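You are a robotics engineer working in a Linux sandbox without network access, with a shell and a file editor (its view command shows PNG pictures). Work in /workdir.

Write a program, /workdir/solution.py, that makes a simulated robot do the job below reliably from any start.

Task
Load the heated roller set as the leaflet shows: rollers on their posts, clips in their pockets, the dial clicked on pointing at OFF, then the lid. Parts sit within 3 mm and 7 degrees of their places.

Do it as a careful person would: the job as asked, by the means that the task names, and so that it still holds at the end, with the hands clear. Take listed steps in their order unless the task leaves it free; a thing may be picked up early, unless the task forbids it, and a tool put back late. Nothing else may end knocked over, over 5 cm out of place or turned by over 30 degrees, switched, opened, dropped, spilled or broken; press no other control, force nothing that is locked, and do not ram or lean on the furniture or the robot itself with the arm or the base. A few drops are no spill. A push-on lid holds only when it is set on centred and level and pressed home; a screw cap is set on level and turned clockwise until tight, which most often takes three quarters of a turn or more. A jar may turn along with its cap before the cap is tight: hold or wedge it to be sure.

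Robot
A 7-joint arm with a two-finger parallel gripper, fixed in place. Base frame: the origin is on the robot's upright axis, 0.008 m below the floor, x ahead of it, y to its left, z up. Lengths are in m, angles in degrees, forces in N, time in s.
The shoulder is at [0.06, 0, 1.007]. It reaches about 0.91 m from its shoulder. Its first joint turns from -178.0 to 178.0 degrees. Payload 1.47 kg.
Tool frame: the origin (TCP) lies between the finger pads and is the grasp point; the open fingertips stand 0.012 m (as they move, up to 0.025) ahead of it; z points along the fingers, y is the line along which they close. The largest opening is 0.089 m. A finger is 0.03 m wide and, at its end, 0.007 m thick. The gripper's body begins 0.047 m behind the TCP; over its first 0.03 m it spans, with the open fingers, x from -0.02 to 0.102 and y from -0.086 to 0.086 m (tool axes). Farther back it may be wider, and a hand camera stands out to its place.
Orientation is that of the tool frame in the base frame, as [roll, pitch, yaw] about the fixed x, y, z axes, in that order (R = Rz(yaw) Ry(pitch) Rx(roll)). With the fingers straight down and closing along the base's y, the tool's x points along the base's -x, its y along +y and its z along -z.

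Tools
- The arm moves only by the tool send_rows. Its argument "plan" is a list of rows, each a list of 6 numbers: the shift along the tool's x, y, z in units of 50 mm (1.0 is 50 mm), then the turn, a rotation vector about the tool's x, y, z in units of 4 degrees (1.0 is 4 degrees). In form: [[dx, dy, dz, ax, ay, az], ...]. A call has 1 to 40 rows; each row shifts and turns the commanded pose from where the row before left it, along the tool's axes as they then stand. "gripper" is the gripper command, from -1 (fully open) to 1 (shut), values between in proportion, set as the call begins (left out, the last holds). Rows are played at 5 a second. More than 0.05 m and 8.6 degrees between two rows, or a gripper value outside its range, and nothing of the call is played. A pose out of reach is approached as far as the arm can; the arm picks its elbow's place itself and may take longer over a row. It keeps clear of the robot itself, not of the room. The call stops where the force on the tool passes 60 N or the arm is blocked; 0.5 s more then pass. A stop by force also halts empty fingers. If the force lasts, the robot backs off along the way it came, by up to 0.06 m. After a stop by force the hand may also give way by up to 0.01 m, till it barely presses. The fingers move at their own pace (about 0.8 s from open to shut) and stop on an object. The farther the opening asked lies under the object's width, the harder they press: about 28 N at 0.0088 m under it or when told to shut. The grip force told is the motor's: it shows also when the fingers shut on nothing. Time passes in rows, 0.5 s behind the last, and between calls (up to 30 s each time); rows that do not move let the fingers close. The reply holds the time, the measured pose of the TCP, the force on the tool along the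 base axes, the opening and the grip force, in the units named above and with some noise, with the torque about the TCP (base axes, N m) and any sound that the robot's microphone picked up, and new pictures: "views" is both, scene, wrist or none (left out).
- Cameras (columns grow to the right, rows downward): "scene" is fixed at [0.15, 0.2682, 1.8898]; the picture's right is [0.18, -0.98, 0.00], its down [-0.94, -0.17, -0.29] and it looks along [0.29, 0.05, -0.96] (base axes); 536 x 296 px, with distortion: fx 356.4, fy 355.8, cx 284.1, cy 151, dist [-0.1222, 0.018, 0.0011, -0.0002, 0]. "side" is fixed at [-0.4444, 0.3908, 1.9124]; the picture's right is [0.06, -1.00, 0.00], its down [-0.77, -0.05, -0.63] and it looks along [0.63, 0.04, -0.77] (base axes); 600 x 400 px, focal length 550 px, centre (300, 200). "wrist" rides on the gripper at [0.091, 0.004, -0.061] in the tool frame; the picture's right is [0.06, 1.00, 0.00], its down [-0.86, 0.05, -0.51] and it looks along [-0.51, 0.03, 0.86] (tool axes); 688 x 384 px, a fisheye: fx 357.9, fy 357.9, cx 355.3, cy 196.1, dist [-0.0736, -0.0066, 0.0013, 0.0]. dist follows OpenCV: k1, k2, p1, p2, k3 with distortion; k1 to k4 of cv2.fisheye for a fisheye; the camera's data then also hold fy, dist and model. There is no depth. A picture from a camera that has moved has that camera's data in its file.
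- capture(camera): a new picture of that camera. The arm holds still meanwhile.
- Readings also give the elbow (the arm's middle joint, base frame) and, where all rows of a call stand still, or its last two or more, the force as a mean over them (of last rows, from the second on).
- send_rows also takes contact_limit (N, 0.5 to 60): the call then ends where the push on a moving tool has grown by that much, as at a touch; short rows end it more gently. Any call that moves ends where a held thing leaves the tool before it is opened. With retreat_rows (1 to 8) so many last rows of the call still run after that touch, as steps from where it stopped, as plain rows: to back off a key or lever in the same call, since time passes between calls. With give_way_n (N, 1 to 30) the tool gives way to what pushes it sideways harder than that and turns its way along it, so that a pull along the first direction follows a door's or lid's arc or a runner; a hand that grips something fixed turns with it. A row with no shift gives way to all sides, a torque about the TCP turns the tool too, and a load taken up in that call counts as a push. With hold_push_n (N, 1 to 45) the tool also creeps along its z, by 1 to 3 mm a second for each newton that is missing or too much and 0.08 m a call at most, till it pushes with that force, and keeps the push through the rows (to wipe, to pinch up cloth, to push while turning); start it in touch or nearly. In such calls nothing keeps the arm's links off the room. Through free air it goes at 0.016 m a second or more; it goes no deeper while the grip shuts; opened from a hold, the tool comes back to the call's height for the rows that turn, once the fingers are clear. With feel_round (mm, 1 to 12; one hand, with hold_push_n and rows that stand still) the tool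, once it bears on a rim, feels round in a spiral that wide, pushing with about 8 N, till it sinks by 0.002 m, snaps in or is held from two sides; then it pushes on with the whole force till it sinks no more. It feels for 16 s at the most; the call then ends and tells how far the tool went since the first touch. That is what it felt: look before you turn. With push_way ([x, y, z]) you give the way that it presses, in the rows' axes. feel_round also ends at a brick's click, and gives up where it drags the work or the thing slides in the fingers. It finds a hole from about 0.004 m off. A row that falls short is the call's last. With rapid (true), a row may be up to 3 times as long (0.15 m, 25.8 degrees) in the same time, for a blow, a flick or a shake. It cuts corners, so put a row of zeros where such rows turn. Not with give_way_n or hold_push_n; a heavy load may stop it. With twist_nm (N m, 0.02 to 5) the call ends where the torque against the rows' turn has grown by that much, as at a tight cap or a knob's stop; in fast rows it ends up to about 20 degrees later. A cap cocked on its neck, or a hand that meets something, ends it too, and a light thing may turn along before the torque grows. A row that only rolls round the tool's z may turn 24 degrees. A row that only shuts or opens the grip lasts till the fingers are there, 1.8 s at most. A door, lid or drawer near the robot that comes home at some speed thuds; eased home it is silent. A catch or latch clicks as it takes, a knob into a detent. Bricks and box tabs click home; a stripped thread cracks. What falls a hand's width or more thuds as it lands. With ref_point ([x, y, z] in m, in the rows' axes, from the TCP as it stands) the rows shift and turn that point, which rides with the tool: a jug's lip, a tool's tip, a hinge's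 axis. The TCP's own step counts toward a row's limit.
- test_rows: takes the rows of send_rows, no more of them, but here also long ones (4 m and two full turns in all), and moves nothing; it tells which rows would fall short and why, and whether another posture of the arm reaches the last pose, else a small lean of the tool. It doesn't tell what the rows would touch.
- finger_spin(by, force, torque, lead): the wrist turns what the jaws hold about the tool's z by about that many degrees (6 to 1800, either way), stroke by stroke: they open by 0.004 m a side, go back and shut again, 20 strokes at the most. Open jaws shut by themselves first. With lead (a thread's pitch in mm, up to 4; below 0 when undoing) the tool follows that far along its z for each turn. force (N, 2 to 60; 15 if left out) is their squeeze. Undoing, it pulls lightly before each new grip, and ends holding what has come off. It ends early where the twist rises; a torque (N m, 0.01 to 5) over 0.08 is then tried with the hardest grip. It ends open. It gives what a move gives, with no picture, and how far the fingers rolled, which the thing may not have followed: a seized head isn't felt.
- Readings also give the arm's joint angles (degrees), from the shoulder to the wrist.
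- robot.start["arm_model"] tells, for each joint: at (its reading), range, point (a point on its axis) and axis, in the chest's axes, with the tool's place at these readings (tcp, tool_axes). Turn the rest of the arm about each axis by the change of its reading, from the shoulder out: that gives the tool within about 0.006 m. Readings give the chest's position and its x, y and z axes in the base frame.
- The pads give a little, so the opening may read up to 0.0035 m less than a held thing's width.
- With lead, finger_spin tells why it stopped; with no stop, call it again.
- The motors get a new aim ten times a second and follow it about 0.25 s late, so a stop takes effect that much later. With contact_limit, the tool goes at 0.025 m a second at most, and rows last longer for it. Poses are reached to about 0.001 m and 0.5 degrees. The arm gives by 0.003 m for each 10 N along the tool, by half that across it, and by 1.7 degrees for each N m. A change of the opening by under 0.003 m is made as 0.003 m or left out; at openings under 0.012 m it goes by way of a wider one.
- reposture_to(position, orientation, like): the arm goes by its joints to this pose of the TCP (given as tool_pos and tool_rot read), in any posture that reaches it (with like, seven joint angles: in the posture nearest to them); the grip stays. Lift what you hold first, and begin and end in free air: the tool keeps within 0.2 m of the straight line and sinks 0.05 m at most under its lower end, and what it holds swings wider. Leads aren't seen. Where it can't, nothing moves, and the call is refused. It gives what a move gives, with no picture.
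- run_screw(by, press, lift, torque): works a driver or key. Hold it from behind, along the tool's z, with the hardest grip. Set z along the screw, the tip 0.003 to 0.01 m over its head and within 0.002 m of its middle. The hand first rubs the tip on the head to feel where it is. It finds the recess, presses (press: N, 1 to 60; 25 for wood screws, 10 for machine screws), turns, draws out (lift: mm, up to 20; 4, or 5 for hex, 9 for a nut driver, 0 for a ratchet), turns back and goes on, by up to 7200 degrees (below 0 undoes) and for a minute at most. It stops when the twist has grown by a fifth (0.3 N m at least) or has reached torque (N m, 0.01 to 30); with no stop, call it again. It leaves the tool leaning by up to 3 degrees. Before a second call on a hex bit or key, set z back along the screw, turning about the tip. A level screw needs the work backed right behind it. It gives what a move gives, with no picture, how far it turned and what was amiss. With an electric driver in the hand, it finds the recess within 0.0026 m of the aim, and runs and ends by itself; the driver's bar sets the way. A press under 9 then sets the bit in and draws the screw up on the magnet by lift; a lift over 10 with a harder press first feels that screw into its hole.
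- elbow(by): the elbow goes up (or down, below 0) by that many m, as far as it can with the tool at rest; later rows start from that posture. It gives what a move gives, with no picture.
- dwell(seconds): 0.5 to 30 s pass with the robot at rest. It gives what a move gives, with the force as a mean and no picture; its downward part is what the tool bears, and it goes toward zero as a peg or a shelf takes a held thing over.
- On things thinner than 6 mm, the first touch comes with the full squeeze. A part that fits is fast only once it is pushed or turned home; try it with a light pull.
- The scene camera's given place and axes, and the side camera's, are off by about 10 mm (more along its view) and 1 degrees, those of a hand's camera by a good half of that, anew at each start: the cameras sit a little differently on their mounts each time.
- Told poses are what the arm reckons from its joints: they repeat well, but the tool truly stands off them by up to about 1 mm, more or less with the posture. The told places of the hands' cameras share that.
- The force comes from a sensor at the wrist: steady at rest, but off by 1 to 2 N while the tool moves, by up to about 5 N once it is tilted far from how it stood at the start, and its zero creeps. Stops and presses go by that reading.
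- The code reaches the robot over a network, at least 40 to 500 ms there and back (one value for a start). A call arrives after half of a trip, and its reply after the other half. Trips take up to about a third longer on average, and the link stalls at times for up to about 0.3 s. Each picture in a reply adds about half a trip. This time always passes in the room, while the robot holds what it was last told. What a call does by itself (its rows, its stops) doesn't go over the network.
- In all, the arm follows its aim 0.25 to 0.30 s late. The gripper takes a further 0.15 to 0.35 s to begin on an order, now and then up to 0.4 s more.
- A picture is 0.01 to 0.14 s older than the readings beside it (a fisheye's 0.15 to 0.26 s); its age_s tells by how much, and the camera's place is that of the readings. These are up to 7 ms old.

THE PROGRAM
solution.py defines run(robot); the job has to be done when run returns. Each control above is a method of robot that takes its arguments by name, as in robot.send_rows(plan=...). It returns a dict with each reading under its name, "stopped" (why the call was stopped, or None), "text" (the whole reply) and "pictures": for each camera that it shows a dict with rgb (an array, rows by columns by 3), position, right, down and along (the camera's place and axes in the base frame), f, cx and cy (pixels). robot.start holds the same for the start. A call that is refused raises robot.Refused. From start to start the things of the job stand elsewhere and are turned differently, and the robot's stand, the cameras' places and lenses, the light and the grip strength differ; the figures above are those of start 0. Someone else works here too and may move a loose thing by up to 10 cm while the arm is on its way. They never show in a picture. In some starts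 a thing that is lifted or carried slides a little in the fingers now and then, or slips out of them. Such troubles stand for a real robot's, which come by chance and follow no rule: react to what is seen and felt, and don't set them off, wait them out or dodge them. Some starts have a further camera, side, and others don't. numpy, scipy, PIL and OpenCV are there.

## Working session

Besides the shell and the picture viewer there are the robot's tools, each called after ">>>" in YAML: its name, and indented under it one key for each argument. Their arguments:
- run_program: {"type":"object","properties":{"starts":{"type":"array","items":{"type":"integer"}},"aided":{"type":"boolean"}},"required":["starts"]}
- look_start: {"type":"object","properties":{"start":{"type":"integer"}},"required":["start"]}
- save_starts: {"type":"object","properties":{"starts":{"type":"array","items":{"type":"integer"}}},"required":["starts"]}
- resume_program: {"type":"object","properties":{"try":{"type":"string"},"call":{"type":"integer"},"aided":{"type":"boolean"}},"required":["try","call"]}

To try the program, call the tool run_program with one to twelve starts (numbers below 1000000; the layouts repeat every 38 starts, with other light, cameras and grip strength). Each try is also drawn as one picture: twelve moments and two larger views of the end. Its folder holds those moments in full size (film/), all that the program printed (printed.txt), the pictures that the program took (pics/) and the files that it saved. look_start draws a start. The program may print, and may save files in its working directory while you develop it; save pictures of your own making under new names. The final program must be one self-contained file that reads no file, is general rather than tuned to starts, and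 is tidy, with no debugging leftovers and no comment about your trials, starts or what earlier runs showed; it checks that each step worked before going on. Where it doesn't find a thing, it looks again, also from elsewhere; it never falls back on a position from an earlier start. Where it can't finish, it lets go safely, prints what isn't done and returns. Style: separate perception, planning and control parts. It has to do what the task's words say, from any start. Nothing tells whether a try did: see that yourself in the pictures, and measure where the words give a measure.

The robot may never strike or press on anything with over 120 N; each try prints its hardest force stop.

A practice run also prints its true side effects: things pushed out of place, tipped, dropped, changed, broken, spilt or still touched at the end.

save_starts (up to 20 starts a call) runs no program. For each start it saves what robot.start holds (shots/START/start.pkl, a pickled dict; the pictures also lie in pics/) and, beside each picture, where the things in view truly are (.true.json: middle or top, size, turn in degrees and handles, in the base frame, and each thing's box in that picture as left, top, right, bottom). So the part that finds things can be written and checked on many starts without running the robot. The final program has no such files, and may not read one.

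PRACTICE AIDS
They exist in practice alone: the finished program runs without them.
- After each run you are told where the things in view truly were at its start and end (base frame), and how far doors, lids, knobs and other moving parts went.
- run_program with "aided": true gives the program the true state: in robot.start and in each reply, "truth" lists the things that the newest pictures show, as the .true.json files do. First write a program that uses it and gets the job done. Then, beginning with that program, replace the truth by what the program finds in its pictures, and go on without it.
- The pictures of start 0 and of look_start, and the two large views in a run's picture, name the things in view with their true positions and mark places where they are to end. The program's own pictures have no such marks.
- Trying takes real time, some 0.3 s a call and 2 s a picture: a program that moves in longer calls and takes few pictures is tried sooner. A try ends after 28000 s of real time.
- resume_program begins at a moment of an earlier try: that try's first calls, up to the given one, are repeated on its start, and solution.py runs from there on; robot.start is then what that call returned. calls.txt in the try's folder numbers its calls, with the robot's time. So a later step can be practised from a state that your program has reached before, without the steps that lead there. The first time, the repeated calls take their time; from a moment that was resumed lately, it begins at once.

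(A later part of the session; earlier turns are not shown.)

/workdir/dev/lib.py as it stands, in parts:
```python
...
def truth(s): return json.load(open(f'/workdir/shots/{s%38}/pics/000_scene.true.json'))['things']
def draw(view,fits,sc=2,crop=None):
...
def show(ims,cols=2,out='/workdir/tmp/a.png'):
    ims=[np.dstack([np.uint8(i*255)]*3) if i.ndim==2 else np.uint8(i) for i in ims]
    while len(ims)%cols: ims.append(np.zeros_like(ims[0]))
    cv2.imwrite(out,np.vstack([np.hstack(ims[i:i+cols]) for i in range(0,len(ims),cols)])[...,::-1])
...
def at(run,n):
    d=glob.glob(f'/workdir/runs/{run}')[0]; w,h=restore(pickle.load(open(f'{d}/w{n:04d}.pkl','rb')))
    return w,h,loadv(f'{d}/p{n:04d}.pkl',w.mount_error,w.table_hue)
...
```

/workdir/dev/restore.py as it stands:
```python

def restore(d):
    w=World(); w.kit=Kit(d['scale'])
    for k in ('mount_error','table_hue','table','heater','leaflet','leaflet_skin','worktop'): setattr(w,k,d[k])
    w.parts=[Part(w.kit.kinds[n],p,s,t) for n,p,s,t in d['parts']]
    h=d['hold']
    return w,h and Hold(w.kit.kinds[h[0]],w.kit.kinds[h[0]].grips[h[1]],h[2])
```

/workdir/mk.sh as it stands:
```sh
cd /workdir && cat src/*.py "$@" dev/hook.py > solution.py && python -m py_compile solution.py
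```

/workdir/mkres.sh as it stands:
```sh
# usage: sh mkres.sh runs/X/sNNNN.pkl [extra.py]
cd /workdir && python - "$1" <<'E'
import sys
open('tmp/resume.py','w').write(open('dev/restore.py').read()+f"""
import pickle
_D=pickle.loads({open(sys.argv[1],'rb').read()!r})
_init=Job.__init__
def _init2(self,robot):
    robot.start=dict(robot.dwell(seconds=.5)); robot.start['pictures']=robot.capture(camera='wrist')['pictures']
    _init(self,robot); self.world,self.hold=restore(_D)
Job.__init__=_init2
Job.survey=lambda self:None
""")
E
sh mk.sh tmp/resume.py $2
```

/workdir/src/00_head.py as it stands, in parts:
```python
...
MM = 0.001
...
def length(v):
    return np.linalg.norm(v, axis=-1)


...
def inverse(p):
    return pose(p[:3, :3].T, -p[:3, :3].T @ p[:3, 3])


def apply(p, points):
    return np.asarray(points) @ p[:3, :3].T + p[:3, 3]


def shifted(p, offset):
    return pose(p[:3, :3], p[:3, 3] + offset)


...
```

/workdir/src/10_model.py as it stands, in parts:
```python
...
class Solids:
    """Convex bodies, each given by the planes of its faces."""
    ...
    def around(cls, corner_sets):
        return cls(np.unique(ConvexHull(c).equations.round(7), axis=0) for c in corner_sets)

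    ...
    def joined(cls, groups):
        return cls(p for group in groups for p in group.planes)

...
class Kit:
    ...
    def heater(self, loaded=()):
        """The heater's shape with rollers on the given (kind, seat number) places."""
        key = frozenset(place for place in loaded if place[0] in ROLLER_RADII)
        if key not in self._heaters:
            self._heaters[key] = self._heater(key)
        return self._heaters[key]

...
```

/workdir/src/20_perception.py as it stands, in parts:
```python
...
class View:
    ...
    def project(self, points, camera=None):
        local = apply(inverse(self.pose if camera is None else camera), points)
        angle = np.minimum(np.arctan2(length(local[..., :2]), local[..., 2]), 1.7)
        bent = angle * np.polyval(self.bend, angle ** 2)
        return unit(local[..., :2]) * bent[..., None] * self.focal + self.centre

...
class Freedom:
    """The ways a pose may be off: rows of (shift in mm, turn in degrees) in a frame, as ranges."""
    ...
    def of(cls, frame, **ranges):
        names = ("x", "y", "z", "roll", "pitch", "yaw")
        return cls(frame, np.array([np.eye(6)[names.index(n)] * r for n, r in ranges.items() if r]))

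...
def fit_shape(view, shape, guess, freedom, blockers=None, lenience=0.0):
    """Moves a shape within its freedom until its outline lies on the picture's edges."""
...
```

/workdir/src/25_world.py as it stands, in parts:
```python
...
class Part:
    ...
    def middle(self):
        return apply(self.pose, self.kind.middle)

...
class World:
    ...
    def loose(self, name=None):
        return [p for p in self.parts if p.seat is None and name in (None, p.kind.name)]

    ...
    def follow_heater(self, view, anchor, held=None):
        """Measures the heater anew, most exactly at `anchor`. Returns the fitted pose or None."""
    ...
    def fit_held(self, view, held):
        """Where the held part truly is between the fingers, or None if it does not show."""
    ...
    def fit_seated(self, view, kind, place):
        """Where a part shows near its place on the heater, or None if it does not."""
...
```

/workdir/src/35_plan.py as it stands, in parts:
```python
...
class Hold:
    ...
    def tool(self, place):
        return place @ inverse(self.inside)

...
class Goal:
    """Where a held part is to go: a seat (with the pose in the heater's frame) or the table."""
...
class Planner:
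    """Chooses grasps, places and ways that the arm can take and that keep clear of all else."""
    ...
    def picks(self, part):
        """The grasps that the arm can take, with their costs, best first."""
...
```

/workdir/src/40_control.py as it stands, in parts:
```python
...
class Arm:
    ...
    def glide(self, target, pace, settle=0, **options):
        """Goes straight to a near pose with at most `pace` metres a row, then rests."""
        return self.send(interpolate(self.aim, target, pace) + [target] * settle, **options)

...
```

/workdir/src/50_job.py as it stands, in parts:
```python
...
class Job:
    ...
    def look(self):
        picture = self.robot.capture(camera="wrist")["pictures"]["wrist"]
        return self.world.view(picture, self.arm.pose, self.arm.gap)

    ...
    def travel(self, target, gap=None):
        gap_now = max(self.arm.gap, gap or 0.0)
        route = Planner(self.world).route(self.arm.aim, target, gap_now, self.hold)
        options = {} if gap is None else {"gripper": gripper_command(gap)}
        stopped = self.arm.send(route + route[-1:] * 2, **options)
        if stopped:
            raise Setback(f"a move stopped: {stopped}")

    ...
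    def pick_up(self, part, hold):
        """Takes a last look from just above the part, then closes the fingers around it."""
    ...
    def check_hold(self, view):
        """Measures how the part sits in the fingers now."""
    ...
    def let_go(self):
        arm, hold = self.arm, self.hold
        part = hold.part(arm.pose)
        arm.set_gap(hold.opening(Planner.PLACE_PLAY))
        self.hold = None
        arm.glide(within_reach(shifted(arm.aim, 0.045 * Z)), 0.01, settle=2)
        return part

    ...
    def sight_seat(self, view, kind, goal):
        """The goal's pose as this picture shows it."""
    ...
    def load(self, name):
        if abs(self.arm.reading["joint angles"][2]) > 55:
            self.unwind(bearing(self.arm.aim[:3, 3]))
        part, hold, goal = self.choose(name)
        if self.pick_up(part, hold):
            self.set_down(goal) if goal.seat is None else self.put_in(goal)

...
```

```bash
cd /workdir; du -sh runs/012*; df -h . | tail -1; grep -v '^   ' runs/012_start38/log.txt | sed -n '/choose clip/,$p' | head -48 | cut -c1-210
```

```text
6.2G	runs/012_start38
236M	runs/012_start39
190M	runs/012_start40
80M	runs/012_start51
/dev/vda        252G  8.6G   73G  11% /
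 choose clip 1.28 [0.24 0.63 0.77] True
  #205 t=389.8 send17 {'gripper': 0.21} p=[0.2393, 0.6256, 0.8251] r=[179.8, 0.0, -4.9] F=[-0.02, 0.12, -0.05] gap=0.0351 g=0.1 q=[67, 44, 10, 77, -8, 60, 83]  
  #206 picture ['wrist']
 pick #206 s=0.93 m=0.00 d=[0.78 1.78 0.01] e=[ 0.    0.   -0.65]
  #207 t=391.1 send1  p=[0.239, 0.6238, 0.8252] r=[-179.7, -0.1, -4.9] F=[-0.1, -0.3, 0.0] gap=0.0351 g=0.0 q=[67, 44, 10, 78, -8, 59, 83]  
  #208 t=393.6 send9 {'contact_limit': 4} p=[0.2389, 0.6236, 0.7844] r=[-179.7, -0.1, -4.9] F=[-0.1, -0.1, 0.2] gap=0.0351 g=0.1 q=[67, 47, 9, 79, -8, 54, 84]  
  #209 t=395.4 send3 {'gripper': 1.0} p=[0.2388, 0.6236, 0.7844] r=[-179.7, -0.1, -4.9] F=[0.15, -0.23, 0.27] gap=0.0204 g=27.9 q=[67, 47, 9, 79, -8, 54, 84]  
  #210 t=402.3 send31  p=[0.5459, 0.2947, 0.8573] r=[180.0, 0.0, -27.1] F=[0.15, -0.14, 0.08] gap=0.0204 g=27.5 q=[33, 25, -2, 102, 1, 53, 58]  
  #211 picture ['wrist']
 held #211 s=0.98 m=0.00 d=[ 0.57  0.29 -1.12] e=[-0.36  0.14 -0.  ]
 heater #211 s=0.94 m=0.99 d=[-0.19 -0.58 -1.13] e=[ 0.02 -0.12  0.17]
  #212 t=403.9 send3 {'contact_limit': 3} p=[0.5483, 0.2982, 0.8488] r=[-179.5, 0.1, -27.1] F=[-0.1, -0.2, 0.0] gap=0.0204 g=27.6 q=[33, 26, -2, 102, 1, 51, 58]  
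 foot [ 0.39  0.96 19.18]
  #213 t=404.8 send1 {'contact_limit': 3} p=[0.5479, 0.2966, 0.8453] r=[-179.5, 0.1, -27.1] F=[0.2, -0.4, 0.1] gap=0.0204 g=27.9 q=[33, 27, -2, 102, 1, 51, 57]  
 foot [-0.01 -0.64 15.68]
  #214 t=405.6 send1 {'contact_limit': 3} p=[0.548, 0.2971, 0.8425] r=[-179.5, 0.1, -27.1] F=[-0.3, -0.5, 0.2] gap=0.0204 g=27.9 q=[33, 27, -2, 102, 1, 51, 57]  
 foot [ 0.09 -0.14 12.88]
  #215 t=407.9 send8 {'contact_limit': 3} p=[0.5475, 0.2982, 0.8344] r=[179.9, 0.4, -27.1] F=[-0.6, 0.4, 0.1] gap=0.0201 g=28.1 q=[33, 28, -2, 102, 1, 50, 58]  
 mouth [-0.75  0.71 -5.1 ] [-0.6  0.4  0.1] False
  #216 t=409.1 send1 {'contact_limit': 4} p=[0.5475, 0.2986, 0.833] r=[179.9, 0.4, -27.2] F=[-1.0, -0.3, 0.2] gap=0.0201 g=28.6 q=[33, 28, -2, 102, 1, 50, 58] stopped in row 1: the force on the tool changed by 
 down 3.38 [-1.  -0.3  0.2]
  #217 t=410.7 send3 {'gripper': 0.41} p=[0.548, 0.2979, 0.833] r=[179.9, 0.4, -27.2] F=[-0.37, -0.24, -0.03] gap=0.0261 g=0.1 q=[33, 28, -2, 102, 1, 50, 58]  
  #218 t=412.8 send7  p=[0.5481, 0.2978, 0.8776] r=[-180.0, 0.3, -27.2] F=[-0.06, -0.54, 0.02] gap=0.0261 g=0.1 q=[33, 24, -2, 100, 1, 56, 58]  
  #219 picture ['wrist']
 heater #219 s=0.92 m=0.95 d=[-0.23  0.26 -0.71] e=[-0.06 -0.04 -0.07]
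 seated #219 s=0.96 m=0.00 d=[ 0.12  0.43 -0.  ] e=[-0.   -0.   -0.02]
 choose clip 0.9 [0.23 0.56 0.77] True
  #220 t=418.6 send24 {'gripper': 0.21} p=[0.2265, 0.5569, 0.8243] r=[179.9, 0.0, 74.8] F=[0.19, -0.21, -0.14] gap=0.0351 g=0.1 q=[54, 33, 23, 99, -16, 51, 9]  
  #221 picture ['wrist']
 pick #221 s=0.96 m=0.00 d=[0.26 2.6  0.  ] e=[ 0.    0.   -0.41]
  #222 t=419.8 send1  p=[0.2287, 0.5571, 0.8245] r=[179.9, 0.0, 74.8] F=[0.0, -0.2, 0.0] gap=0.0351 g=0.0 q=[53, 33, 23, 99, -16, 51, 9]  
  #223 t=422.3 send9 {'contact_limit': 4} p=[0.2289, 0.5571, 0.7845] r=[179.9, 0.0, 74.8] F=[-0.1, -0.1, -0.2] gap=0.0351 g=0.1 q=[54, 37, 22, 100, -18, 47, 10]  
  #224 t=423.9 send3 {'gripper': 1.0} p=[0.2291, 0.5568, 0.7842] r=[179.9, 0.0, 74.8] F=[0.02, -0.28, 0.11] gap=0.0201 g=27.5 q=[54, 37, 22, 100, -18, 47, 10]  
  #225 t=430.4 send29  p=[0.5775, 0.356, 0.8576] r=[-179.9, -0.2, -27.1] F=[0.0, -0.26, -0.26] gap=0.0201 g=27.9 q=[35, 37, 0, 84, 0, 59, 62]  
  #226 picture ['wrist']
 held #226 s=0.97 m=0.00 d=[ 0.23  0.2  -0.89] e=[ 0.07  0.25 -0.  ]
 heater #226 s=0.93 m=0.96 d=[-0.15 -0.06 -0.93] e=[-0.06 -0.02  0.  ]
  #227 t=432.0 send3 {'contact_limit': 3} p=[0.5796, 0.3574, 0.8484] r=[179.9, 0.2, -27.1] F=[-0.3, -0.3, 0.3] gap=0.0201 g=28.2 q=[34, 38, 0, 83, 0, 59, 62]  
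 foot [ 1.05  0.01 18.79]
  #228 t=432.9 send1 {'contact_limit': 3} p=[0.5784, 0.3574, 0.8451] r=[179.9, 0.2, -27.1] F=[-0.1, -0.5, -0.1] gap=0.0201 g=28.0 q=[34, 38, 0, 84, 0, 59, 62]  
 foot [-0.15  0.01 15.49]
  #229 t=433.8 send1 {'contact_limit': 3} p=[0.5783, 0.3571, 0.8432] r=[179.9, 0.2, -27.1] F=[-0.1, -0.4, 0.2] gap=0.0201 g=27.8 q=[34, 38, 0, 84, 0, 58, 62]  
 foot [-0.25 -0.29 13.59]
  #230 t=436.4 send9 {'contact_limit': 3} p=[0.5775, 0.3575, 0.8325] r=[179.8, 0.8, -26.6] F=[-1.2, 0.7, -0.3] gap=0.0201 g=27.7 q=[34, 39, 0, 84, 0, 58, 61]  
 mouth [-1.41  0.23 -6.99] [-1.2  0.7 -0.3] False
  #231 t=437.2 send1 {'contact_limit': 4} p=[0.5778, 0.3579, 0.832] r=[179.8, 0.8, -26.7] F=[-2.6, 0.6, 0.8] gap=0.0201 g=27.9 q=[34, 39, 0, 84, 0, 58, 61]  
 down 2.39 [-2.6  0.6  0.8]
  #232 t=438.7 send3 {'gripper': 0.41} p=[0.5785, 0.3572, 0.8314] r=[179.9, 0.6, -26.7] F=[-0.43, -0.05, 0.26] gap=0.0261 g=0.0 q=[34, 39, 0, 84, 0, 57, 61]  
```

```bash
cd /workdir && python - <<'EOF'
s=open('dev/hook.py').read()
s=s.replace("            s.n+=1\n","            s.n+=1\n            if s.n>900: raise SystemError('dev call cap')\n")
open('dev/hook.py','w').write(s)
EOF
cd runs/012_start38; find . -maxdepth 1 -name '[pfws][0-9]*.pkl' | awk '{n=$0; gsub(/[^0-9]/,"",n); if (n+0>300) print}' | xargs rm; ls pics | sort -n | tail -n +120 | sed 's|^|pics/|' | xargs rm; head -1500 log.txt > l; mv l log.txt; cd ../..; du -sh runs/012_start38;  grep -v '^   ' runs/012_start38/log.txt | sed -n '/#233 /,$p' | head -22 | cut -c1-180; ls -l --time-style=full-iso runs/012_start{51,39,40}/{cal.pkl,log.txt} | cut -c30-
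```

```text
80M	runs/012_start38
  #233 t=440.8 send7  p=[0.5791, 0.3572, 0.8757] r=[179.9, 0.6, -26.7] F=[-0.18, -0.27, 0.17] gap=0.0261 g=0.0 q=[34, 36, 0, 81, 0, 63, 61]  
  #234 picture ['wrist']
 heater #234 s=0.96 m=0.99 d=[ 0.01  0.06 -1.01] e=[-0.08 -0.02  0.03]
 seated #234 s=0.98 m=0.00 d=[-0.16 -0.19  0.  ] e=[ 0.01 -0.    0.64]
 choose clip 0.13 [0.16 0.5  0.77] False
  #235 t=447.6 send28 {'gripper': 0.21} p=[0.1621, 0.4949, 0.8271] r=[-179.9, -0.2, 101.4] F=[0.04, -0.04, -0.33] gap=0.0351 g=0.2 q=[49, 20, 31, 119, -14, 44, -13]  
  #236 picture ['wrist']
 pick #236 s=0.92 m=0.00 d=[ 0.5   5.2  -0.01] e=[ 0.   -0.   -0.15]
  #237 t=448.8 send1  p=[0.1684, 0.4995, 0.825] r=[-179.9, -0.2, 101.4] F=[-0.3, -0.4, 0.2] gap=0.0351 g=0.2 q=[49, 21, 30, 118, -15, 44, -13]  
  #238 t=451.2 send9 {'contact_limit': 4} p=[0.1682, 0.4992, 0.7849] r=[-179.9, -0.2, 101.4] F=[0.2, -0.1, 0.1] gap=0.0351 g=0.1 q=[51, 26, 28, 119, -19, 39, -11]  
  #239 t=453.1 send3 {'gripper': 1.0} p=[0.1681, 0.4992, 0.785] r=[-179.9, -0.2, 101.4] F=[0.03, -0.25, 0.26] gap=0.0204 g=28.3 q=[51, 26, 28, 119, -19, 39, -11]  
  #240 t=457.8 send20  p=[0.1792, 0.5278, 0.8046] r=[-179.8, 0.0, 81.6] F=[-0.1, -0.19, 0.06] gap=0.0204 g=27.6 q=[54, 28, 25, 111, -16, 45, 6]  
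  #241 picture ['wrist']
 held #241 s=0.98 m=0.00 d=[-0.08  0.36 -1.24] e=[0.15 0.17 0.  ]
  #242 t=459.7 send5 {'contact_limit': 4} p=[0.1787, 0.5275, 0.787] r=[-179.8, 0.0, 81.6] F=[-0.2, -0.4, 0.0] gap=0.0204 g=28.1 q=[55, 30, 24, 111, -17, 42, 7]  
  #243 t=461.7 send6 {'contact_limit': 3} p=[0.1786, 0.5277, 0.7851] r=[-179.8, 0.0, 81.6] F=[0.1, -0.4, 0.3] gap=0.0204 g=27.9 q=[55, 30, 24, 111, -17, 42, 7] stopped in row 6: th
  #244 t=463.4 send3 {'gripper': 0.41} p=[0.1786, 0.5276, 0.7851] r=[-179.8, 0.0, 81.6] F=[-0.01, -0.34, 0.1] gap=0.0261 g=0.1 q=[55, 30, 24, 111, -17, 42, 7]  
  #245 t=465.4 send7  p=[0.179, 0.5284, 0.8296] r=[-179.8, 0.0, 81.6] F=[-0.01, -0.36, 0.0] gap=0.0261 g=0.0 q=[54, 26, 26, 110, -14, 48, 6]  
  #246 picture ['wrist']
 choose clip 0.04 [0.18 0.53 0.77] False
  #247 t=469.2 send13 {'gripper': 0.21} p=[0.1787, 0.5274, 0.8248] r=[179.7, 0.0, 81.6] F=[-0.05, 0.04, -0.35] gap=0.0351 g=0.0 q=[54, 26, 26, 110, -15, 47, 6]  
  #248 picture ['wrist']
94 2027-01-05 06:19:00.134264471 +0000 runs/012_start39/cal.pkl
43 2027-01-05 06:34:12.012268706 +0000 runs/012_start39/log.txt
54 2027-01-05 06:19:04.118131950 +0000 runs/012_start40/cal.pkl
39 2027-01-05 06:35:22.660791758 +0000 runs/012_start40/log.txt
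70 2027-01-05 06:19:04.124786845 +0000 runs/012_start51/cal.pkl
10 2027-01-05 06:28:45.344254928 +0000 runs/012_start51/log.txt
```

```bash
cd /workdir && cat > tmp/l.sh <<'EOF'
# compact log: l.sh run
grep -v '^   ' /workdir/runs/$1/log.txt | grep -E 'choose|Setback|slid|felt|pressed|left the tool|REFUSED|Error|survey|Not done|Done|(held|seated|heater) #[0-9]* s=0.[0-7]|^ down ([3-9]\.|[1-9][0-9]\.)' | cut -c1-${2:-150}
EOF
sh tmp/l.sh 012_start51; echo; sh tmp/l.sh 012_start39; echo; sh tmp/l.sh 012_start40
```

```text
survey [0.5891 0.2699 0.7438] 118.1 0.9333 18 []
 choose large 0.01 [0.65 0.   0.77] True
Setback: the large part is no longer where it was
 choose large 0.01 [ 0.69 -0.04  0.77] True
 choose large 0.04 [ 0.57 -0.04  0.77] True
 choose large 0.31 [0.53 0.05 0.77] True
 choose large 0.25 [0.35 0.32 0.77] True
 choose medium 1.01 [0.76 0.04 0.77] True
 choose medium 0.0 [0.48 0.51 0.77] True
 choose medium 0.0 [0.37 0.41 0.77] True
  #126 t=259.8 send21  p=[0.372, 0.4148, 0.9083] r=[-179.7, 0.0, 53.2] F=[0.6, 0.2, 0.0] gap=0.0 g=22.4 q=[10, 18, 47, 111, -15, 58, 10] stopped in ro
Setback: a move stopped: stopped in row 6: the held thing left the tool; the commanded pose is now the measured one
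 choose medium 0.02 [0.5  0.01 0.77] True
 down 4.56 [ 1.9  0.5 -0.5]
 choose medium 8.29 [0.36 0.39 0.76] True
 slid #155 s=0.82 m=0.75 d=[-0.45  0.24 -1.45] e=[-0.   -0.49 -0.  ]
 felt [-0.2  -0.5  40.21]  51.7, 64.1, 9.8, 88.3, -112.1] elbow: [0.3232, -0.107, 1.0949] joints allow a turn about the tool's z of: [300.0, -80.0] th
 down 40.15 [2.94 2.22 6.65]
 slid #162 s=0.85 m=0.70 d=[-0.27 -0.   -0.09] e=[-0.   -0.55  0.  ]
 felt [-0.01  0.9  40.08] 62.0, 10.2, 89.7, -112.0] elbow: [0.3268, -0.1019, 1.0911] joints allow a turn about the tool's z of: [300.0, -80.0] the too
 down 40.03 [3.08 2.19 6.71]
 slid #169 s=0.86 m=0.66 d=[-0.5  -0.26 -0.22] e=[ 0.   -0.23 -0.  ]
 felt [ 0.53 -1.38 40.11] 62.4, 10.7, 89.6, -112.6] elbow: [0.326, -0.103, 1.0921] joints allow a turn about the tool's z of: [300.0, -80.0] the tool 
 down 40.09 [2.98 2.16 6.8 ]
Setback: the medium part did not go into its place
 choose medium 0.01 [ 0.6  -0.01  0.77] True
 felt [-0.64 -1.23 42.91] , 26.9, -6.4, 93.2, 3.4, 60.3, -4.3] elbow: [0.2279, 0.062, 1.2449] joints allow a turn about the tool's z of: [210.0, -180.
 down 42.91 [ 0.59 -0.15  6.3 ]
 felt [ 0.62 -0.29 43.1 ] , 27.0, -5.6, 93.1, 3.0, 60.0, -3.0] elbow: [0.2288, 0.061, 1.244] joints allow a turn about the tool's z of: [210.0, -200.0
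 down 43.1 [ 0.52 -0.16  6.24]
 felt [ 0.88 -0.81 43.16] , 26.3, -4.6, 94.3, 2.7, 58.8, -3.3] elbow: [0.227, 0.0579, 1.2459] joints allow a turn about the tool's z of: [210.0, -200.
 down 43.16 [ 0.35 -0.16  6.23]
Setback: the medium part did not go into its place
 choose medium 0.01 [ 0.6  -0.01  0.77] True
 felt [ 1.13 -1.66 42.6 ] , 92.9, 0.1, 60.1, -1.8] elbow: [0.2318, 0.0519, 1.244] joints allow a turn about the tool's z of: [190.0, -200.0] the tool 
 down 42.6 [ 0.4  -0.19  6.45]
 felt [ 0.7  -0.97 43.01] 2, 26.4, 0.6, 94.0, 0.0, 59.1, -2.1] elbow: [0.2301, 0.05, 1.2459] joints allow a turn about the tool's z of: [210.0, -200.0
 down 43.01 [ 0.39 -0.15  6.55]
 felt [ 0.6  -0.09 43.04] , 1.0, 93.5, -0.9, 59.5, -1.5] elbow: [0.231, 0.0511, 1.245] joints allow a turn about the tool's z of: [210.0, -200.0] the 
 down 43.04 [ 0.46 -0.17  6.56]
Setback: the medium part did not go into its place

survey [0.6556 0.1985 0.7477] -36.4 0.9372 19 []
 choose large 1.0 [0.61 0.47 0.78] True
 choose large 0.03 [ 0.69 -0.04  0.78] True
 choose large 0.16 [0.64 0.   0.78] True
 choose large 1.25 [0.4  0.34 0.78] True
 choose medium 1.01 [0.78 0.02 0.78] True
 choose medium 0.13 [ 0.75 -0.03  0.78] True
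 choose medium 0.01 [0.52 0.45 0.78] True
 choose medium 0.02 [0.56 0.07 0.78] True
 choose small 0.17 [0.6  0.39 0.78] True
 choose small 0.01 [0.52 0.39 0.78] True
 choose small 0.47 [0.47 0.18 0.78] True
 choose small 5.0 [0.88 0.14 0.78] True
 seated #202 s=0.76 m=1.00 d=[-0.27 -0.12 -0.21] e=[-0.  0.  0.]
 choose clip 1.17 [0.46 0.48 0.76] True
 choose clip 5.14 [0.3  0.44 0.76] True
 choose clip 2.49 [0.48 0.63 0.76] False
 choose clip 0.23 [0.44 0.46 0.76] False
 choose clip 0.03 [0.44 0.46 0.76] False
 choose clip 0.03 [0.44 0.46 0.76] False
 choose clip 0.03 [0.44 0.46 0.76] False
 choose clip 0.03 [0.44 0.46 0.76] False
 choose clip 0.04 [0.44 0.46 0.76] False
 choose clip 0.04 [0.44 0.46 0.76] False
  #332 t=594.2 send18  p=[0.4426, 0.4631, 0.913] r=[-179.8, 0.0, 54.3] F=[0.2, -0.4, -0.5] gap=0.0 g=21.1 q=[39, 28, 15, 88, -8, 64, 1] stopped in row
Setback: a move stopped: stopped in row 9: the held thing left the tool; the commanded pose is now the measured one
 choose clip 0.14 [0.35 0.39 0.76] False
 choose clip 0.06 [0.4  0.42 0.76] False
 choose clip 0.07 [0.4  0.42 0.76] False
 choose clip 0.07 [0.4  0.42 0.76] False
 choose clip 0.07 [0.4  0.42 0.76] False
 choose clip 0.08 [0.4  0.42 0.76] False
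 choose clip 0.09 [0.4  0.42 0.76] False
 choose clip 0.1 [0.4  0.42 0.76] False
 choose clip 0.1 [0.41 0.42 0.76] False
 choose clip 0.09 [0.4  0.42 0.76] False
 choose clip 0.08 [0.4  0.42 0.76] False
 choose clip 0.07 [0.4  0.42 0.76] False
 choose clip 0.06 [0.4  0.42 0.76] False
 choose clip 0.05 [0.4  0.42 0.76] False
 choose clip 0.05 [0.4  0.42 0.76] False
 choose clip 0.05 [0.4  0.42 0.76] False
 choose clip 0.04 [0.4  0.42 0.76] False
 choose clip 0.03 [0.4  0.42 0.76] False
 choose clip 0.03 [0.4  0.42 0.76] False
 choose clip 0.03 [0.4  0.42 0.76] False
 choose clip 0.02 [0.4  0.42 0.76] False
 choose clip 0.01 [0.4  0.42 0.76] False
 choose clip 0.01 [0.41 0.42 0.76] False
 choose clip 0.02 [0.4  0.42 0.76] False
  #621 t=1100.4 send18  p=[0.4049, 0.4165, 0.908] r=[179.8, 0.2, 48.9] F=[-0.2, 0.2, -0.1] gap=0.03 g=0.0 q=[31, 18, 22, 105, -8, 58, 7] stopped in ro
Setback: a move stopped: stopped in row 9: the held thing left the tool; the commanded pose is now the measured one
Setback: no clip part was found that the hand can take
Setback: no clip part was found that the hand can take
Setback: no clip part was found that the hand can take

survey [ 0.4538 -0.1141  0.7358] -166.9 1.0184 18 []
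 choose large 0.01 [ 0.48 -0.29  0.77] True
 heater #29 s=0.18 m=0.17 d=[-51.91 266.76   3.48] e=[-0.06 -0.16 -3.58]
Setback: the heater is no longer where it was
 choose large 0.0 [ 0.53 -0.3   0.77] True
 choose large 0.16 [ 0.35 -0.4   0.77] True
 choose large 0.38 [0.52 0.05 0.77] True
 choose large 0.04 [0.33 0.1  0.77] True
 choose medium 0.09 [ 0.47 -0.39  0.77] True
 choose medium 0.1 [ 0.38 -0.35  0.77] True
 choose medium 0.12 [ 0.3  -0.35  0.77] True
 choose medium 0.1 [0.31 0.02 0.77] True
 choose small 0.08 [0.56 0.09 0.77] True
 choose small 0.18 [ 0.43 -0.28  0.77] True
 choose small 0.14 [0.42 0.13 0.77] True
 choose small 0.15 [0.42 0.04 0.77] True
 choose clip 1.0 [0.63 0.16 0.75] True
 felt [-1.51 -0.62  5.7 ]  164.3, 20.3, 39.2, -58.1] elbow: [0.032, 0.0809, 1.2921] joints allow a turn about the tool's z of: [270.0, -180.0] the too
 down 5.51 [ 1.9  3.7 -0.2]
 choose clip 1.16 [0.49 0.11 0.75] True
 held #252 s=0.78 m=0.00 d=[-0.26 -0.41  1.61] e=[4.25 0.1  0.  ]
 slid #252 s=0.97 m=0.00 d=[0.13 0.6  8.6 ] e=[-0.09  0.22 -0.05]
 choose clip 0.22 [0.43 0.22 0.75] False
  #270 t=591.9 send23  p=[0.4849, 0.2219, 0.8041] r=[-179.8, -0.2, 32.8] F=[0.2, 0.0, -0.1] gap=0.0107 g=2.4 q=[-27, 28, 56, 124, -34, 44, 19] stopped
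Setback: a move stopped: stopped in row 21: the held thing left the tool; the commanded pose is now the measured one
 choose clip 0.05 [0.49 0.22 0.75] False
 choose clip 0.06 [0.48 0.22 0.75] False
 choose clip 0.06 [0.49 0.22 0.75] False
 choose clip 0.07 [0.49 0.22 0.75] False
 choose clip 0.07 [0.49 0.22 0.75] False
 choose clip 0.08 [0.49 0.22 0.75] False
 choose clip 0.08 [0.49 0.22 0.75] False
  #355 t=771.7 send18  p=[0.4856, 0.2232, 0.8971] r=[179.7, 0.1, 35.7] F=[0.0, 0.1, 0.2] gap=0.0249 g=2.2 q=[-23, 11, 53, 121, -11, 53, 0] stopped in 
Setback: a move stopped: stopped in row 8: the held thing left the tool; the commanded pose is now the measured one
 choose clip 0.08 [0.49 0.22 0.75] False
  #368 t=800.9 send18  p=[0.4854, 0.2228, 0.8957] r=[179.9, 0.0, 35.8] F=[-0.4, -0.4, -0.1] gap=0.0336 g=0.0 q=[-28, 12, 59, 121, -14, 53, 2] stopped 
Setback: a move stopped: stopped in row 9: the held thing left the tool; the commanded pose is now the measured one
 choose clip 0.1 [0.48 0.22 0.75] False
 choose clip 0.08 [0.49 0.22 0.75] False
 choose clip 0.09 [0.49 0.22 0.75] False
 choose clip 0.09 [0.49 0.22 0.75] False
 choose clip 0.09 [0.49 0.22 0.75] False
 choose clip 0.1 [0.49 0.22 0.75] False
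 choose clip 0.1 [0.49 0.22 0.75] False
 choose clip 0.1 [0.49 0.22 0.75] False
 choose clip 0.09 [0.49 0.22 0.75] False
 choose clip 0.09 [0.49 0.22 0.75] False
 choose clip 0.08 [0.49 0.22 0.75] False
 choose clip 0.08 [0.48 0.22 0.75] False
 choose clip 0.08 [0.48 0.22 0.75] False
 choose clip 0.08 [0.49 0.22 0.75] False
 choose clip 0.07 [0.48 0.22 0.75] False
 choose clip 0.07 [0.49 0.22 0.75] False
 choose clip 0.06 [0.49 0.22 0.75] False
 choose clip 0.06 [0.49 0.22 0.75] False
 choose clip 0.05 [0.49 0.22 0.75] False
 choose clip 0.05 [0.48 0.22 0.75] False
 choose clip 0.05 [0.49 0.22 0.75] False
 choose clip 0.05 [0.49 0.22 0.75] False
 choose clip 0.05 [0.49 0.22 0.75] False
 choose clip 0.04 [0.48 0.22 0.75] False
  #659 t=1414.2 send18  p=[0.4854, 0.2216, 0.8959] r=[-179.8, 0.1, 23.4] F=[-0.5, 0.2, -0.5] gap=0.0336 g=0.0 q=[15, 7, 13, 121, -2, 52, 5] stopped in
Setback: a move stopped: stopped in row 10: the held thing left the tool; the commanded pose is now the measured one
```

```bash
cd /workdir && grep 'picture' runs/012_start51/log.txt | awk '{print $1}' | tr '\n' ' ' | cut -c120-400; echo; grep 'picture' runs/012_start39/log.txt | awk '{print $1}' | tr '\n' ' ' | grep -o '#33[0-9].\{30\}\|#62[0-9].\{30\}'; grep 'picture' runs/012_start40/log.txt | awk '{print $1}' | tr '\n' ' ' | grep -o '#27[0-9].\{20\}\|#35[0-9].\{40\}'; grep ' part clip\| part dial' runs/012_start39/log.txt;  grep -A14 -m1 'choose clip 1.0' runs/012_start40/log.txt >/dev/null; grep -v '^   ' runs/012_start40/log.txt | sed -n '/choose clip 1.0 /,/choose clip 1.16/p' | grep -v '^  #' | cut -c1-120
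```

```text
 #120 #122 #131 #133 #135 #140 #148 #150 #155 #162 #169 #177 #182 #185 #187 #189 #191 #193 #197 #202 #209 #216 #224 #228 #231 #233 #235 #237 #239 #241 #246 #253 #260 

#337 #339 #341 #346 #351 #353 #358
#626 #628 #630 #632 #634 #636 #638
#275 #277 #279 #284 #289
#351 #360 #362 #364 #373 #375 #377 #382 #387
 part clip [0.3539 0.3974 0.7648] 0.49 True
 part clip [0.3062 0.4407 0.7648] 0.5 True
 part dial [0.3396 0.539  0.7548] 0.61 True
 part clip [0.4761 0.6304 0.7648] 0.76 True
 part clip [0.9112 0.2813 0.7648] 0.9 True
 part clip [0.4636 0.4861 0.7648] 0.63 True
 choose clip 1.0 [0.63 0.16 0.75] True
 pick #224 s=0.97 m=0.00 d=[-1.98  0.3  -0.01] e=[-0.01  0.01  3.05]
 held #229 s=0.97 m=0.00 d=[ 0.17  0.38 -1.01] e=[-0.05 -0.12 -0.  ]
 heater #229 s=0.92 m=0.94 d=[-0.06  0.2  -0.69] e=[-0.12 -0.07  0.01]
 foot [-0.13  0.19 19.41]
 mouth [ 0.69 -0.39  6.92] [-0.1  0.  -0.1] True
 mouth [ 0.43 -0.79  7.12] [-0.1  0.   0.2] True
 mouth [ 0.37 -0.52  7.12] [0.  0.1 0.5] True
 mouth [ 0.65 -1.02  7.23] [ 0.   0.  -0.4] True
 mouth [-1.54 -0.1  -2.78] [-0.1 -0.2  0. ] True
 felt [-1.51 -0.62  5.7 ]  164.3, 20.3, 39.2, -58.1] elbow: [0.032, 0.0809, 1.2921] joints allow a turn about the tool's
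 down 5.51 [ 1.9  3.7 -0.2]
 heater #245 s=0.94 m=0.96 d=[-0.31  0.1  -0.77] e=[-0.05 -0.08  0.02]
 seated #245 s=0.95 m=0.00 d=[-0.94  0.29 -0.01] e=[ 0.   -0.   -0.37]
 choose clip 1.16 [0.49 0.11 0.75] True
```

```bash
cd /workdir; python tmp/f.py 3 0.8 012_start51:133 012_start51:150 012_start51:155:x 012_start39:628 012_start40:277 012_start40:229 012_start40:29:x 012_start40:362 012_start39:339; grep -A3 '#230 t' runs/012_start40/log.txt | cut -c1-200
```

```text
  #230 t=497.3 send3 {'contact_limit': 3} p=[0.3148, -0.1271, 0.8395] r=[-179.7, -0.2, 14.7] F=[-0.2, -0.1, 0.1] gap=0.0209 g=27.8 q=[-56, -28, 33, 163, 22, 43, -58]  
   miss [-0.13  0.02  0.22] [0.25 0.08 0.47]
 foot [-0.13  0.19 19.41]
  #231 t=498.8 send1 {'contact_limit': 3} p=[0.3152, -0.1273, 0.8372] r=[179.9, -0.6, 15.3] F=[-0.4, 0.1, 0.2] gap=0.0168 g=27.9 q=[-56, -28, 33, 163, 22, 42, -58] stopped in row 1: the force on the t
```

View /workdir/tmp/a.png

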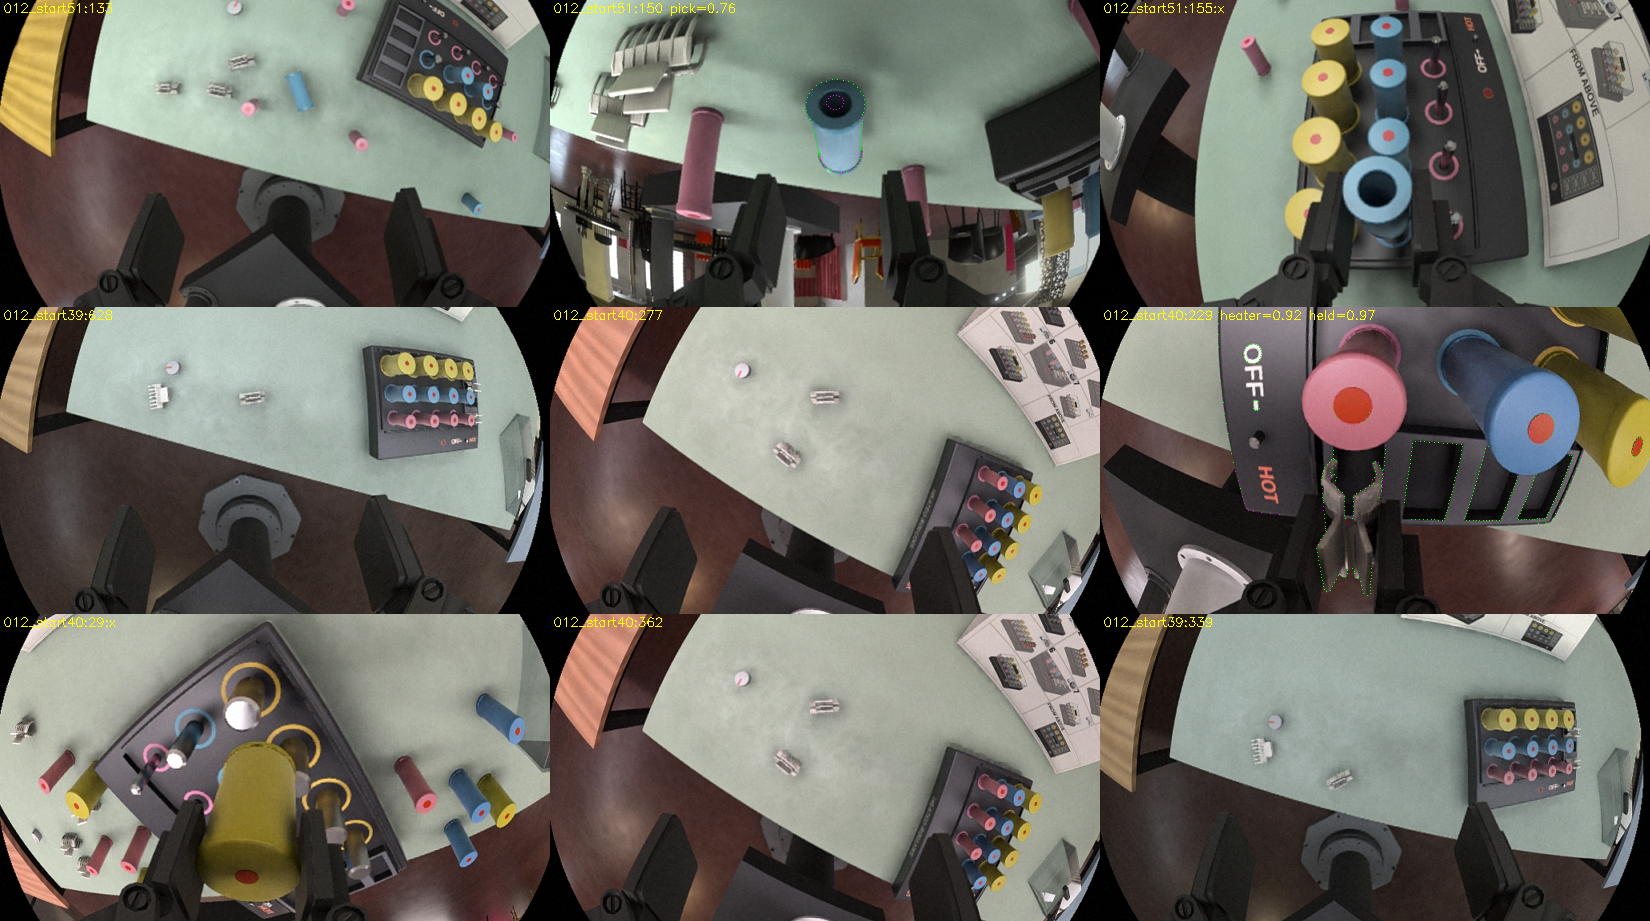

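```bash
cd /workdir && cat > dev/exp3.py <<'EOF'
def _exp(self):
    arm,w=self.arm,self.world
    part=min(w.loose('clip'),key=lambda p:length(p.middle[:2]-(0.166,0.5))); k=part.kind
    def take(tips):
        g=k.grips[0]; g.height,g.depth,g.floor,g.width=(tips+2)*MM,2*MM,0,0.0207
        hold=Planner(w,part).picks(part)[0][1]
        self.pick_up(part,hold); print('tips',tips,'gap',arm.gap); return hold
    for tips in (3,5.5,8,10):
        hold=take(tips); low=arm.aim
        arm.glide(shifted(low,0.01*Z),0.004,settle=2)
        v=self.look(); w.fit_held(v,hold.part(v.tool))
        arm.reading=self.robot.dwell(seconds=25); print('gap',arm.gap)
        v=self.look(); w.fit_held(v,hold.part(v.tool))
        arm.glide(low,0.002,contact_limit=3); self.let_go(); w.parts.append(part)
    hold=take(8)
    goal=Goal(k.seats[2],2)
    self.travel(hold.tool(shifted(w.heater@goal.place,0.04*Z)))
    v=self.look(); self.check_hold(v); place=self.sight_seat(v,k,goal)
    def rel(): return (inverse(place)@hold.part(arm.pose).pose)[:3,3]/MM, place[:3,:3].T@arm.force
    for h in (18,15,12,3.5):
        arm.aim=arm.pose; arm.glide(hold.tool(shifted(place,h*MM*Z)),0.002,contact_limit=3); print(' at',h,*rel())
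    for ax in (0,1):
        for sg in (1,-1):
            base=arm.aim
            for i in range(1,8):
                arm.glide(shifted(base,sg*i*0.6*MM*place[:3,ax]),0.002,settle=2); p,f=rel(); print(' probe',ax,sg,p.round(1),f.round(1))
                if -sg*f[ax]>1.5: break
            arm.glide(base,0.001)
    self.let_go(); v=self.look(); place=self.sight_seat(v,k,goal); w.fit_seated(v,k,place)
Job.run=_exp
EOF
sh mkres.sh runs/012_start38/s0234.pkl dev/exp3.py
```

```text
(no output)
```

>>> resume_program:
  try: "012_start38"
  call: 234

```text
start 38: the program ran to its end; ended at 667 s after 81 calls; force stops 0; side effects: none; picture: runs/013_start38/film.png
truly, at the start (base frame, m): roller heater middle [0.468, 0.372, 0.793], turned -27.0 degrees; large heated roller middle [0.259, 0.411, 0.779], turned -37.0 degrees; large heated roller middle [0.331, 0.506, 0.779], turned 177.0 degrees; large heated roller middle [0.564, 0.085, 0.779], turned 116.0 degrees; large heated roller middle [0.367, 0.6, 0.779], turned -159.0 degrees; medium heated roller middle [0.619, 0.096, 0.779], turned -65.0 degrees; medium heated roller middle [0.313, 0.253, 0.779], turned -37.0 degrees; medium heated roller middle [0.247, 0.503, 0.779], turned -171.0 degrees; medium heated roller middle [0.717, 0.219, 0.779], turned -96.0 degrees; small heated roller middle [0.558, 0.168, 0.779], turned -78.0 degrees; small heated roller middle [0.169, 0.383, 0.779], turned -33.0 degrees; small heated roller middle [0.46, 0.205, 0.779], turned -42.0 degrees; small heated roller middle [0.627, 0.255, 0.779], turned 61.0 degrees; white roller clip middle [0.111, 0.434, 0.766], turned -72.0 degrees; white roller clip middle [0.167, 0.501, 0.766], turned -78.0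 degrees; white roller clip middle [0.241, 0.624, 0.766], turned 176.0 degrees
truly, at the end (base frame, m): roller heater middle [0.468, 0.372, 0.793], turned -27.0 degrees; large heated roller middle [0.448, 0.455, 0.824], turned -94.0 degrees; large heated roller middle [0.401, 0.479, 0.824], turned -124.0 degrees; large heated roller middle [0.54, 0.408, 0.824], turned 111.0 degrees; large heated roller middle [0.494, 0.431, 0.824], turned -176.0 degrees; medium heated roller middle [0.378, 0.434, 0.824], turned -23.0 degrees; medium heated roller middle [0.425, 0.411, 0.824], turned -29.0 degrees; medium heated roller middle [0.472, 0.388, 0.824], turned 146.0 degrees; medium heated roller middle [0.519, 0.364, 0.824], turned -77.0 degrees; small heated roller middle [0.406, 0.372, 0.824], turned -50.0 degrees; small heated roller middle [0.359, 0.396, 0.824], turned -57.0 degrees; small heated roller middle [0.499, 0.325, 0.824], turned -40.0 degrees; small heated roller middle [0.452, 0.349, 0.824], turned 79.0 degrees; white roller clip middle [0.111, 0.434, 0.766], turned -72.0 degrees; white roller clip middle [0.563, 0.328, 0.811], turned -27.0 degrees; white roller clip middle [0.548, 0.297, 0.811], turned 153.0 degrees
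gap 0.0204
tips 5.5 gap 0.0207
gap 0.0207
tips 8 gap 0.0204
gap 0.0204
tips 10 gap 0.0204
gap 0.0204
tips 8 gap 0.0204
 cpu 3
```

```bash
cd /workdir && grep -v '^  ' runs/013_start38/log.txt | grep -v pick | cut -c1-120
```

```text
tips 3 gap 0.0207
 held #9 s=0.95 m=0.00 d=[-0.01  0.37 -1.01] e=[0.12 0.39 0.  ]
gap 0.0204
 held #11 s=0.98 m=0.00 d=[-0.07  0.28 -1.11] e=[ 0.03  0.04 -0.  ]
tips 5.5 gap 0.0207
 held #21 s=0.96 m=0.00 d=[-0.2   0.29 -1.09] e=[ 0.94  0.15 -0.  ]
gap 0.0207
 held #23 s=0.96 m=0.00 d=[-0.2   0.34 -1.23] e=[ 0.72 -0.09  0.  ]
tips 8 gap 0.0204
 held #33 s=0.98 m=0.00 d=[ 0.25  0.19 -1.18] e=[ 0.18 -0.02  0.  ]
gap 0.0204
 held #35 s=0.98 m=0.00 d=[ 0.24  0.22 -1.18] e=[ 0.13 -0.02 -0.  ]
tips 10 gap 0.0204
 held #45 s=0.97 m=0.00 d=[ 0.25  0.46 -0.66] e=[ 0.63 -0.26 -0.  ]
gap 0.0204
 held #47 s=0.97 m=0.00 d=[ 0.25  0.48 -0.69] e=[ 0.59 -0.22  0.  ]
tips 8 gap 0.0204
 held #57 s=0.98 m=0.00 d=[ 0.13  0.11 -0.83] e=[-0.04  0.49  0.  ]
 heater #57 s=0.98 m=0.97 d=[-0.04  0.18 -0.18] e=[-0.01 -0.23 -0.13]
 at 18 [ 0.0923 -0.4779 18.5826] [-0.1317 -0.4033  0.    ]
 at 15 [-0.6014  0.6619 14.7858] [ 0.3169 -0.6242 -0.3   ]
 at 12 [-0.06   -0.1894 11.7858] [ 0.0027 -0.4472 -0.1   ]
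 at 3.5 [ 0.9403 -0.2165  3.3823] [ 0.8971 -0.4418 -0.2   ]
 probe 0 1 [ 0.9 -0.1  3.6] [ 0.5 -0.6 -0.1]
 probe 0 1 [ 0.9 -0.2  3.5] [ 0.2 -0.4 -0.2]
 probe 0 1 [1.9 0.3 3.4] [ 0.1 -0.4 -0.3]
 probe 0 1 [ 2.3 -0.   3.6] [-1.3 -0.1 -0.1]
 probe 0 1 [ 2.2 -0.   3.6] [-2.4  0.3  0. ]
 probe 0 -1 [ 0.8 -0.2  4. ] [ 1.9 -0.  -0.1]
 probe 1 1 [1.  0.5 2.6] [ 1.3 -0.9 -0.3]
 probe 1 1 [1.1 0.7 2.7] [ 1.3 -0.7 -0.6]
 probe 1 1 [1.1 0.7 2.8] [ 0.8 -2.7  0.4]
 probe 1 -1 [ 0.8 -0.8  3.8] [1.4 0.3 0. ]
 probe 1 -1 [ 0.8 -0.8  3.8] [1.9 1.  0.7]
 probe 1 -1 [ 0.8 -0.8  3.8] [1.9 1.1 0.7]
 probe 1 -1 [ 0.8 -0.8  3.9] [ 2.7  3.2 -0.6]
 heater #81 s=0.94 m=0.93 d=[-0.14  0.08 -0.25] e=[-0.04 -0.22  0.01]
 seated #81 s=0.97 m=0.00 d=[-0.34  0.18  0.  ] e=[-0.01 -0.   -0.4 ]
```

```bash
cd /workdir && grep '#56 t' runs/013_start38/log.txt | cut -c1-120; cat > tmp/t.py <<'EOF'
exec(open('/workdir/dev/lib.py').read())
print([t['size'] for t in truth(0) if 'clip' in t['name']])
w,h,v1=at('013_start38',81); w2,_,v2=at('012_start38',234); _,_,v3=at('012_start38',219)
k=w.kit.kinds['clip']; ims=[]
for v,ww in ((v1,w),(v2,w2),(v3,w2)):
    F=ww.follow_heater(v,k.seats[3][:3,3]); P=F@k.seats[3]
    scr=Solids.joined([Solids.around([apply(p.pose,p.kind.hull[0]) for p in ww.parts if p.kind.name!='clip']),Solids(ww.kit.heater().solids.planes[:2]).at(ww.heater)])
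    f=fit_shape(v,k.shape,P,Freedom.of(P,x=3,y=3,yaw=3),scr,.3); print((inverse(P)@f.pose)[:3,3]/MM,f.support,apply(inverse(P),v.eye))
    ims.append(draw(v,[f],5,(v.project(apply(P,k.middle)),300)))
for run,n in (('013_start38',4),('013_start38',9),('012_start38',206)):
    ww,h,v=at(run,n); P=pickle.load(open(glob.glob(f'runs/{run}/f{n:04d}_*.pkl')[0],'rb'))[0]
    f=fit_shape(v,k.shape,P,Freedom.of(P,x=1,y=1,yaw=1),None,.3); ims.append(draw(v,[f],4,(v.project(apply(P,k.middle)),300)))
show(ims,3)
EOF
python tmp/t.py
```

```text
  #56 t=632.9 send30  p=[0.5644, 0.3267, 0.866] r=[-179.8, -0.2, 152.8] F=[0.03, -0.39, -0.19] gap=0.0204 g=27.5 q=[13, 
[[0.043, 0.021, 0.036], [0.043, 0.021, 0.036], [0.043, 0.021, 0.036]]
[ 0.649 -0.443  0.   ] 0.9471940856109191 [-0.088  0.031  0.126]
[ 0.123 -0.709  0.   ] 0.8745985303305902 [0.089 0.07  0.127]
[ 0.114 -0.455  0.   ] 0.9528088694085755 [0.088 0.002 0.13 ]
```

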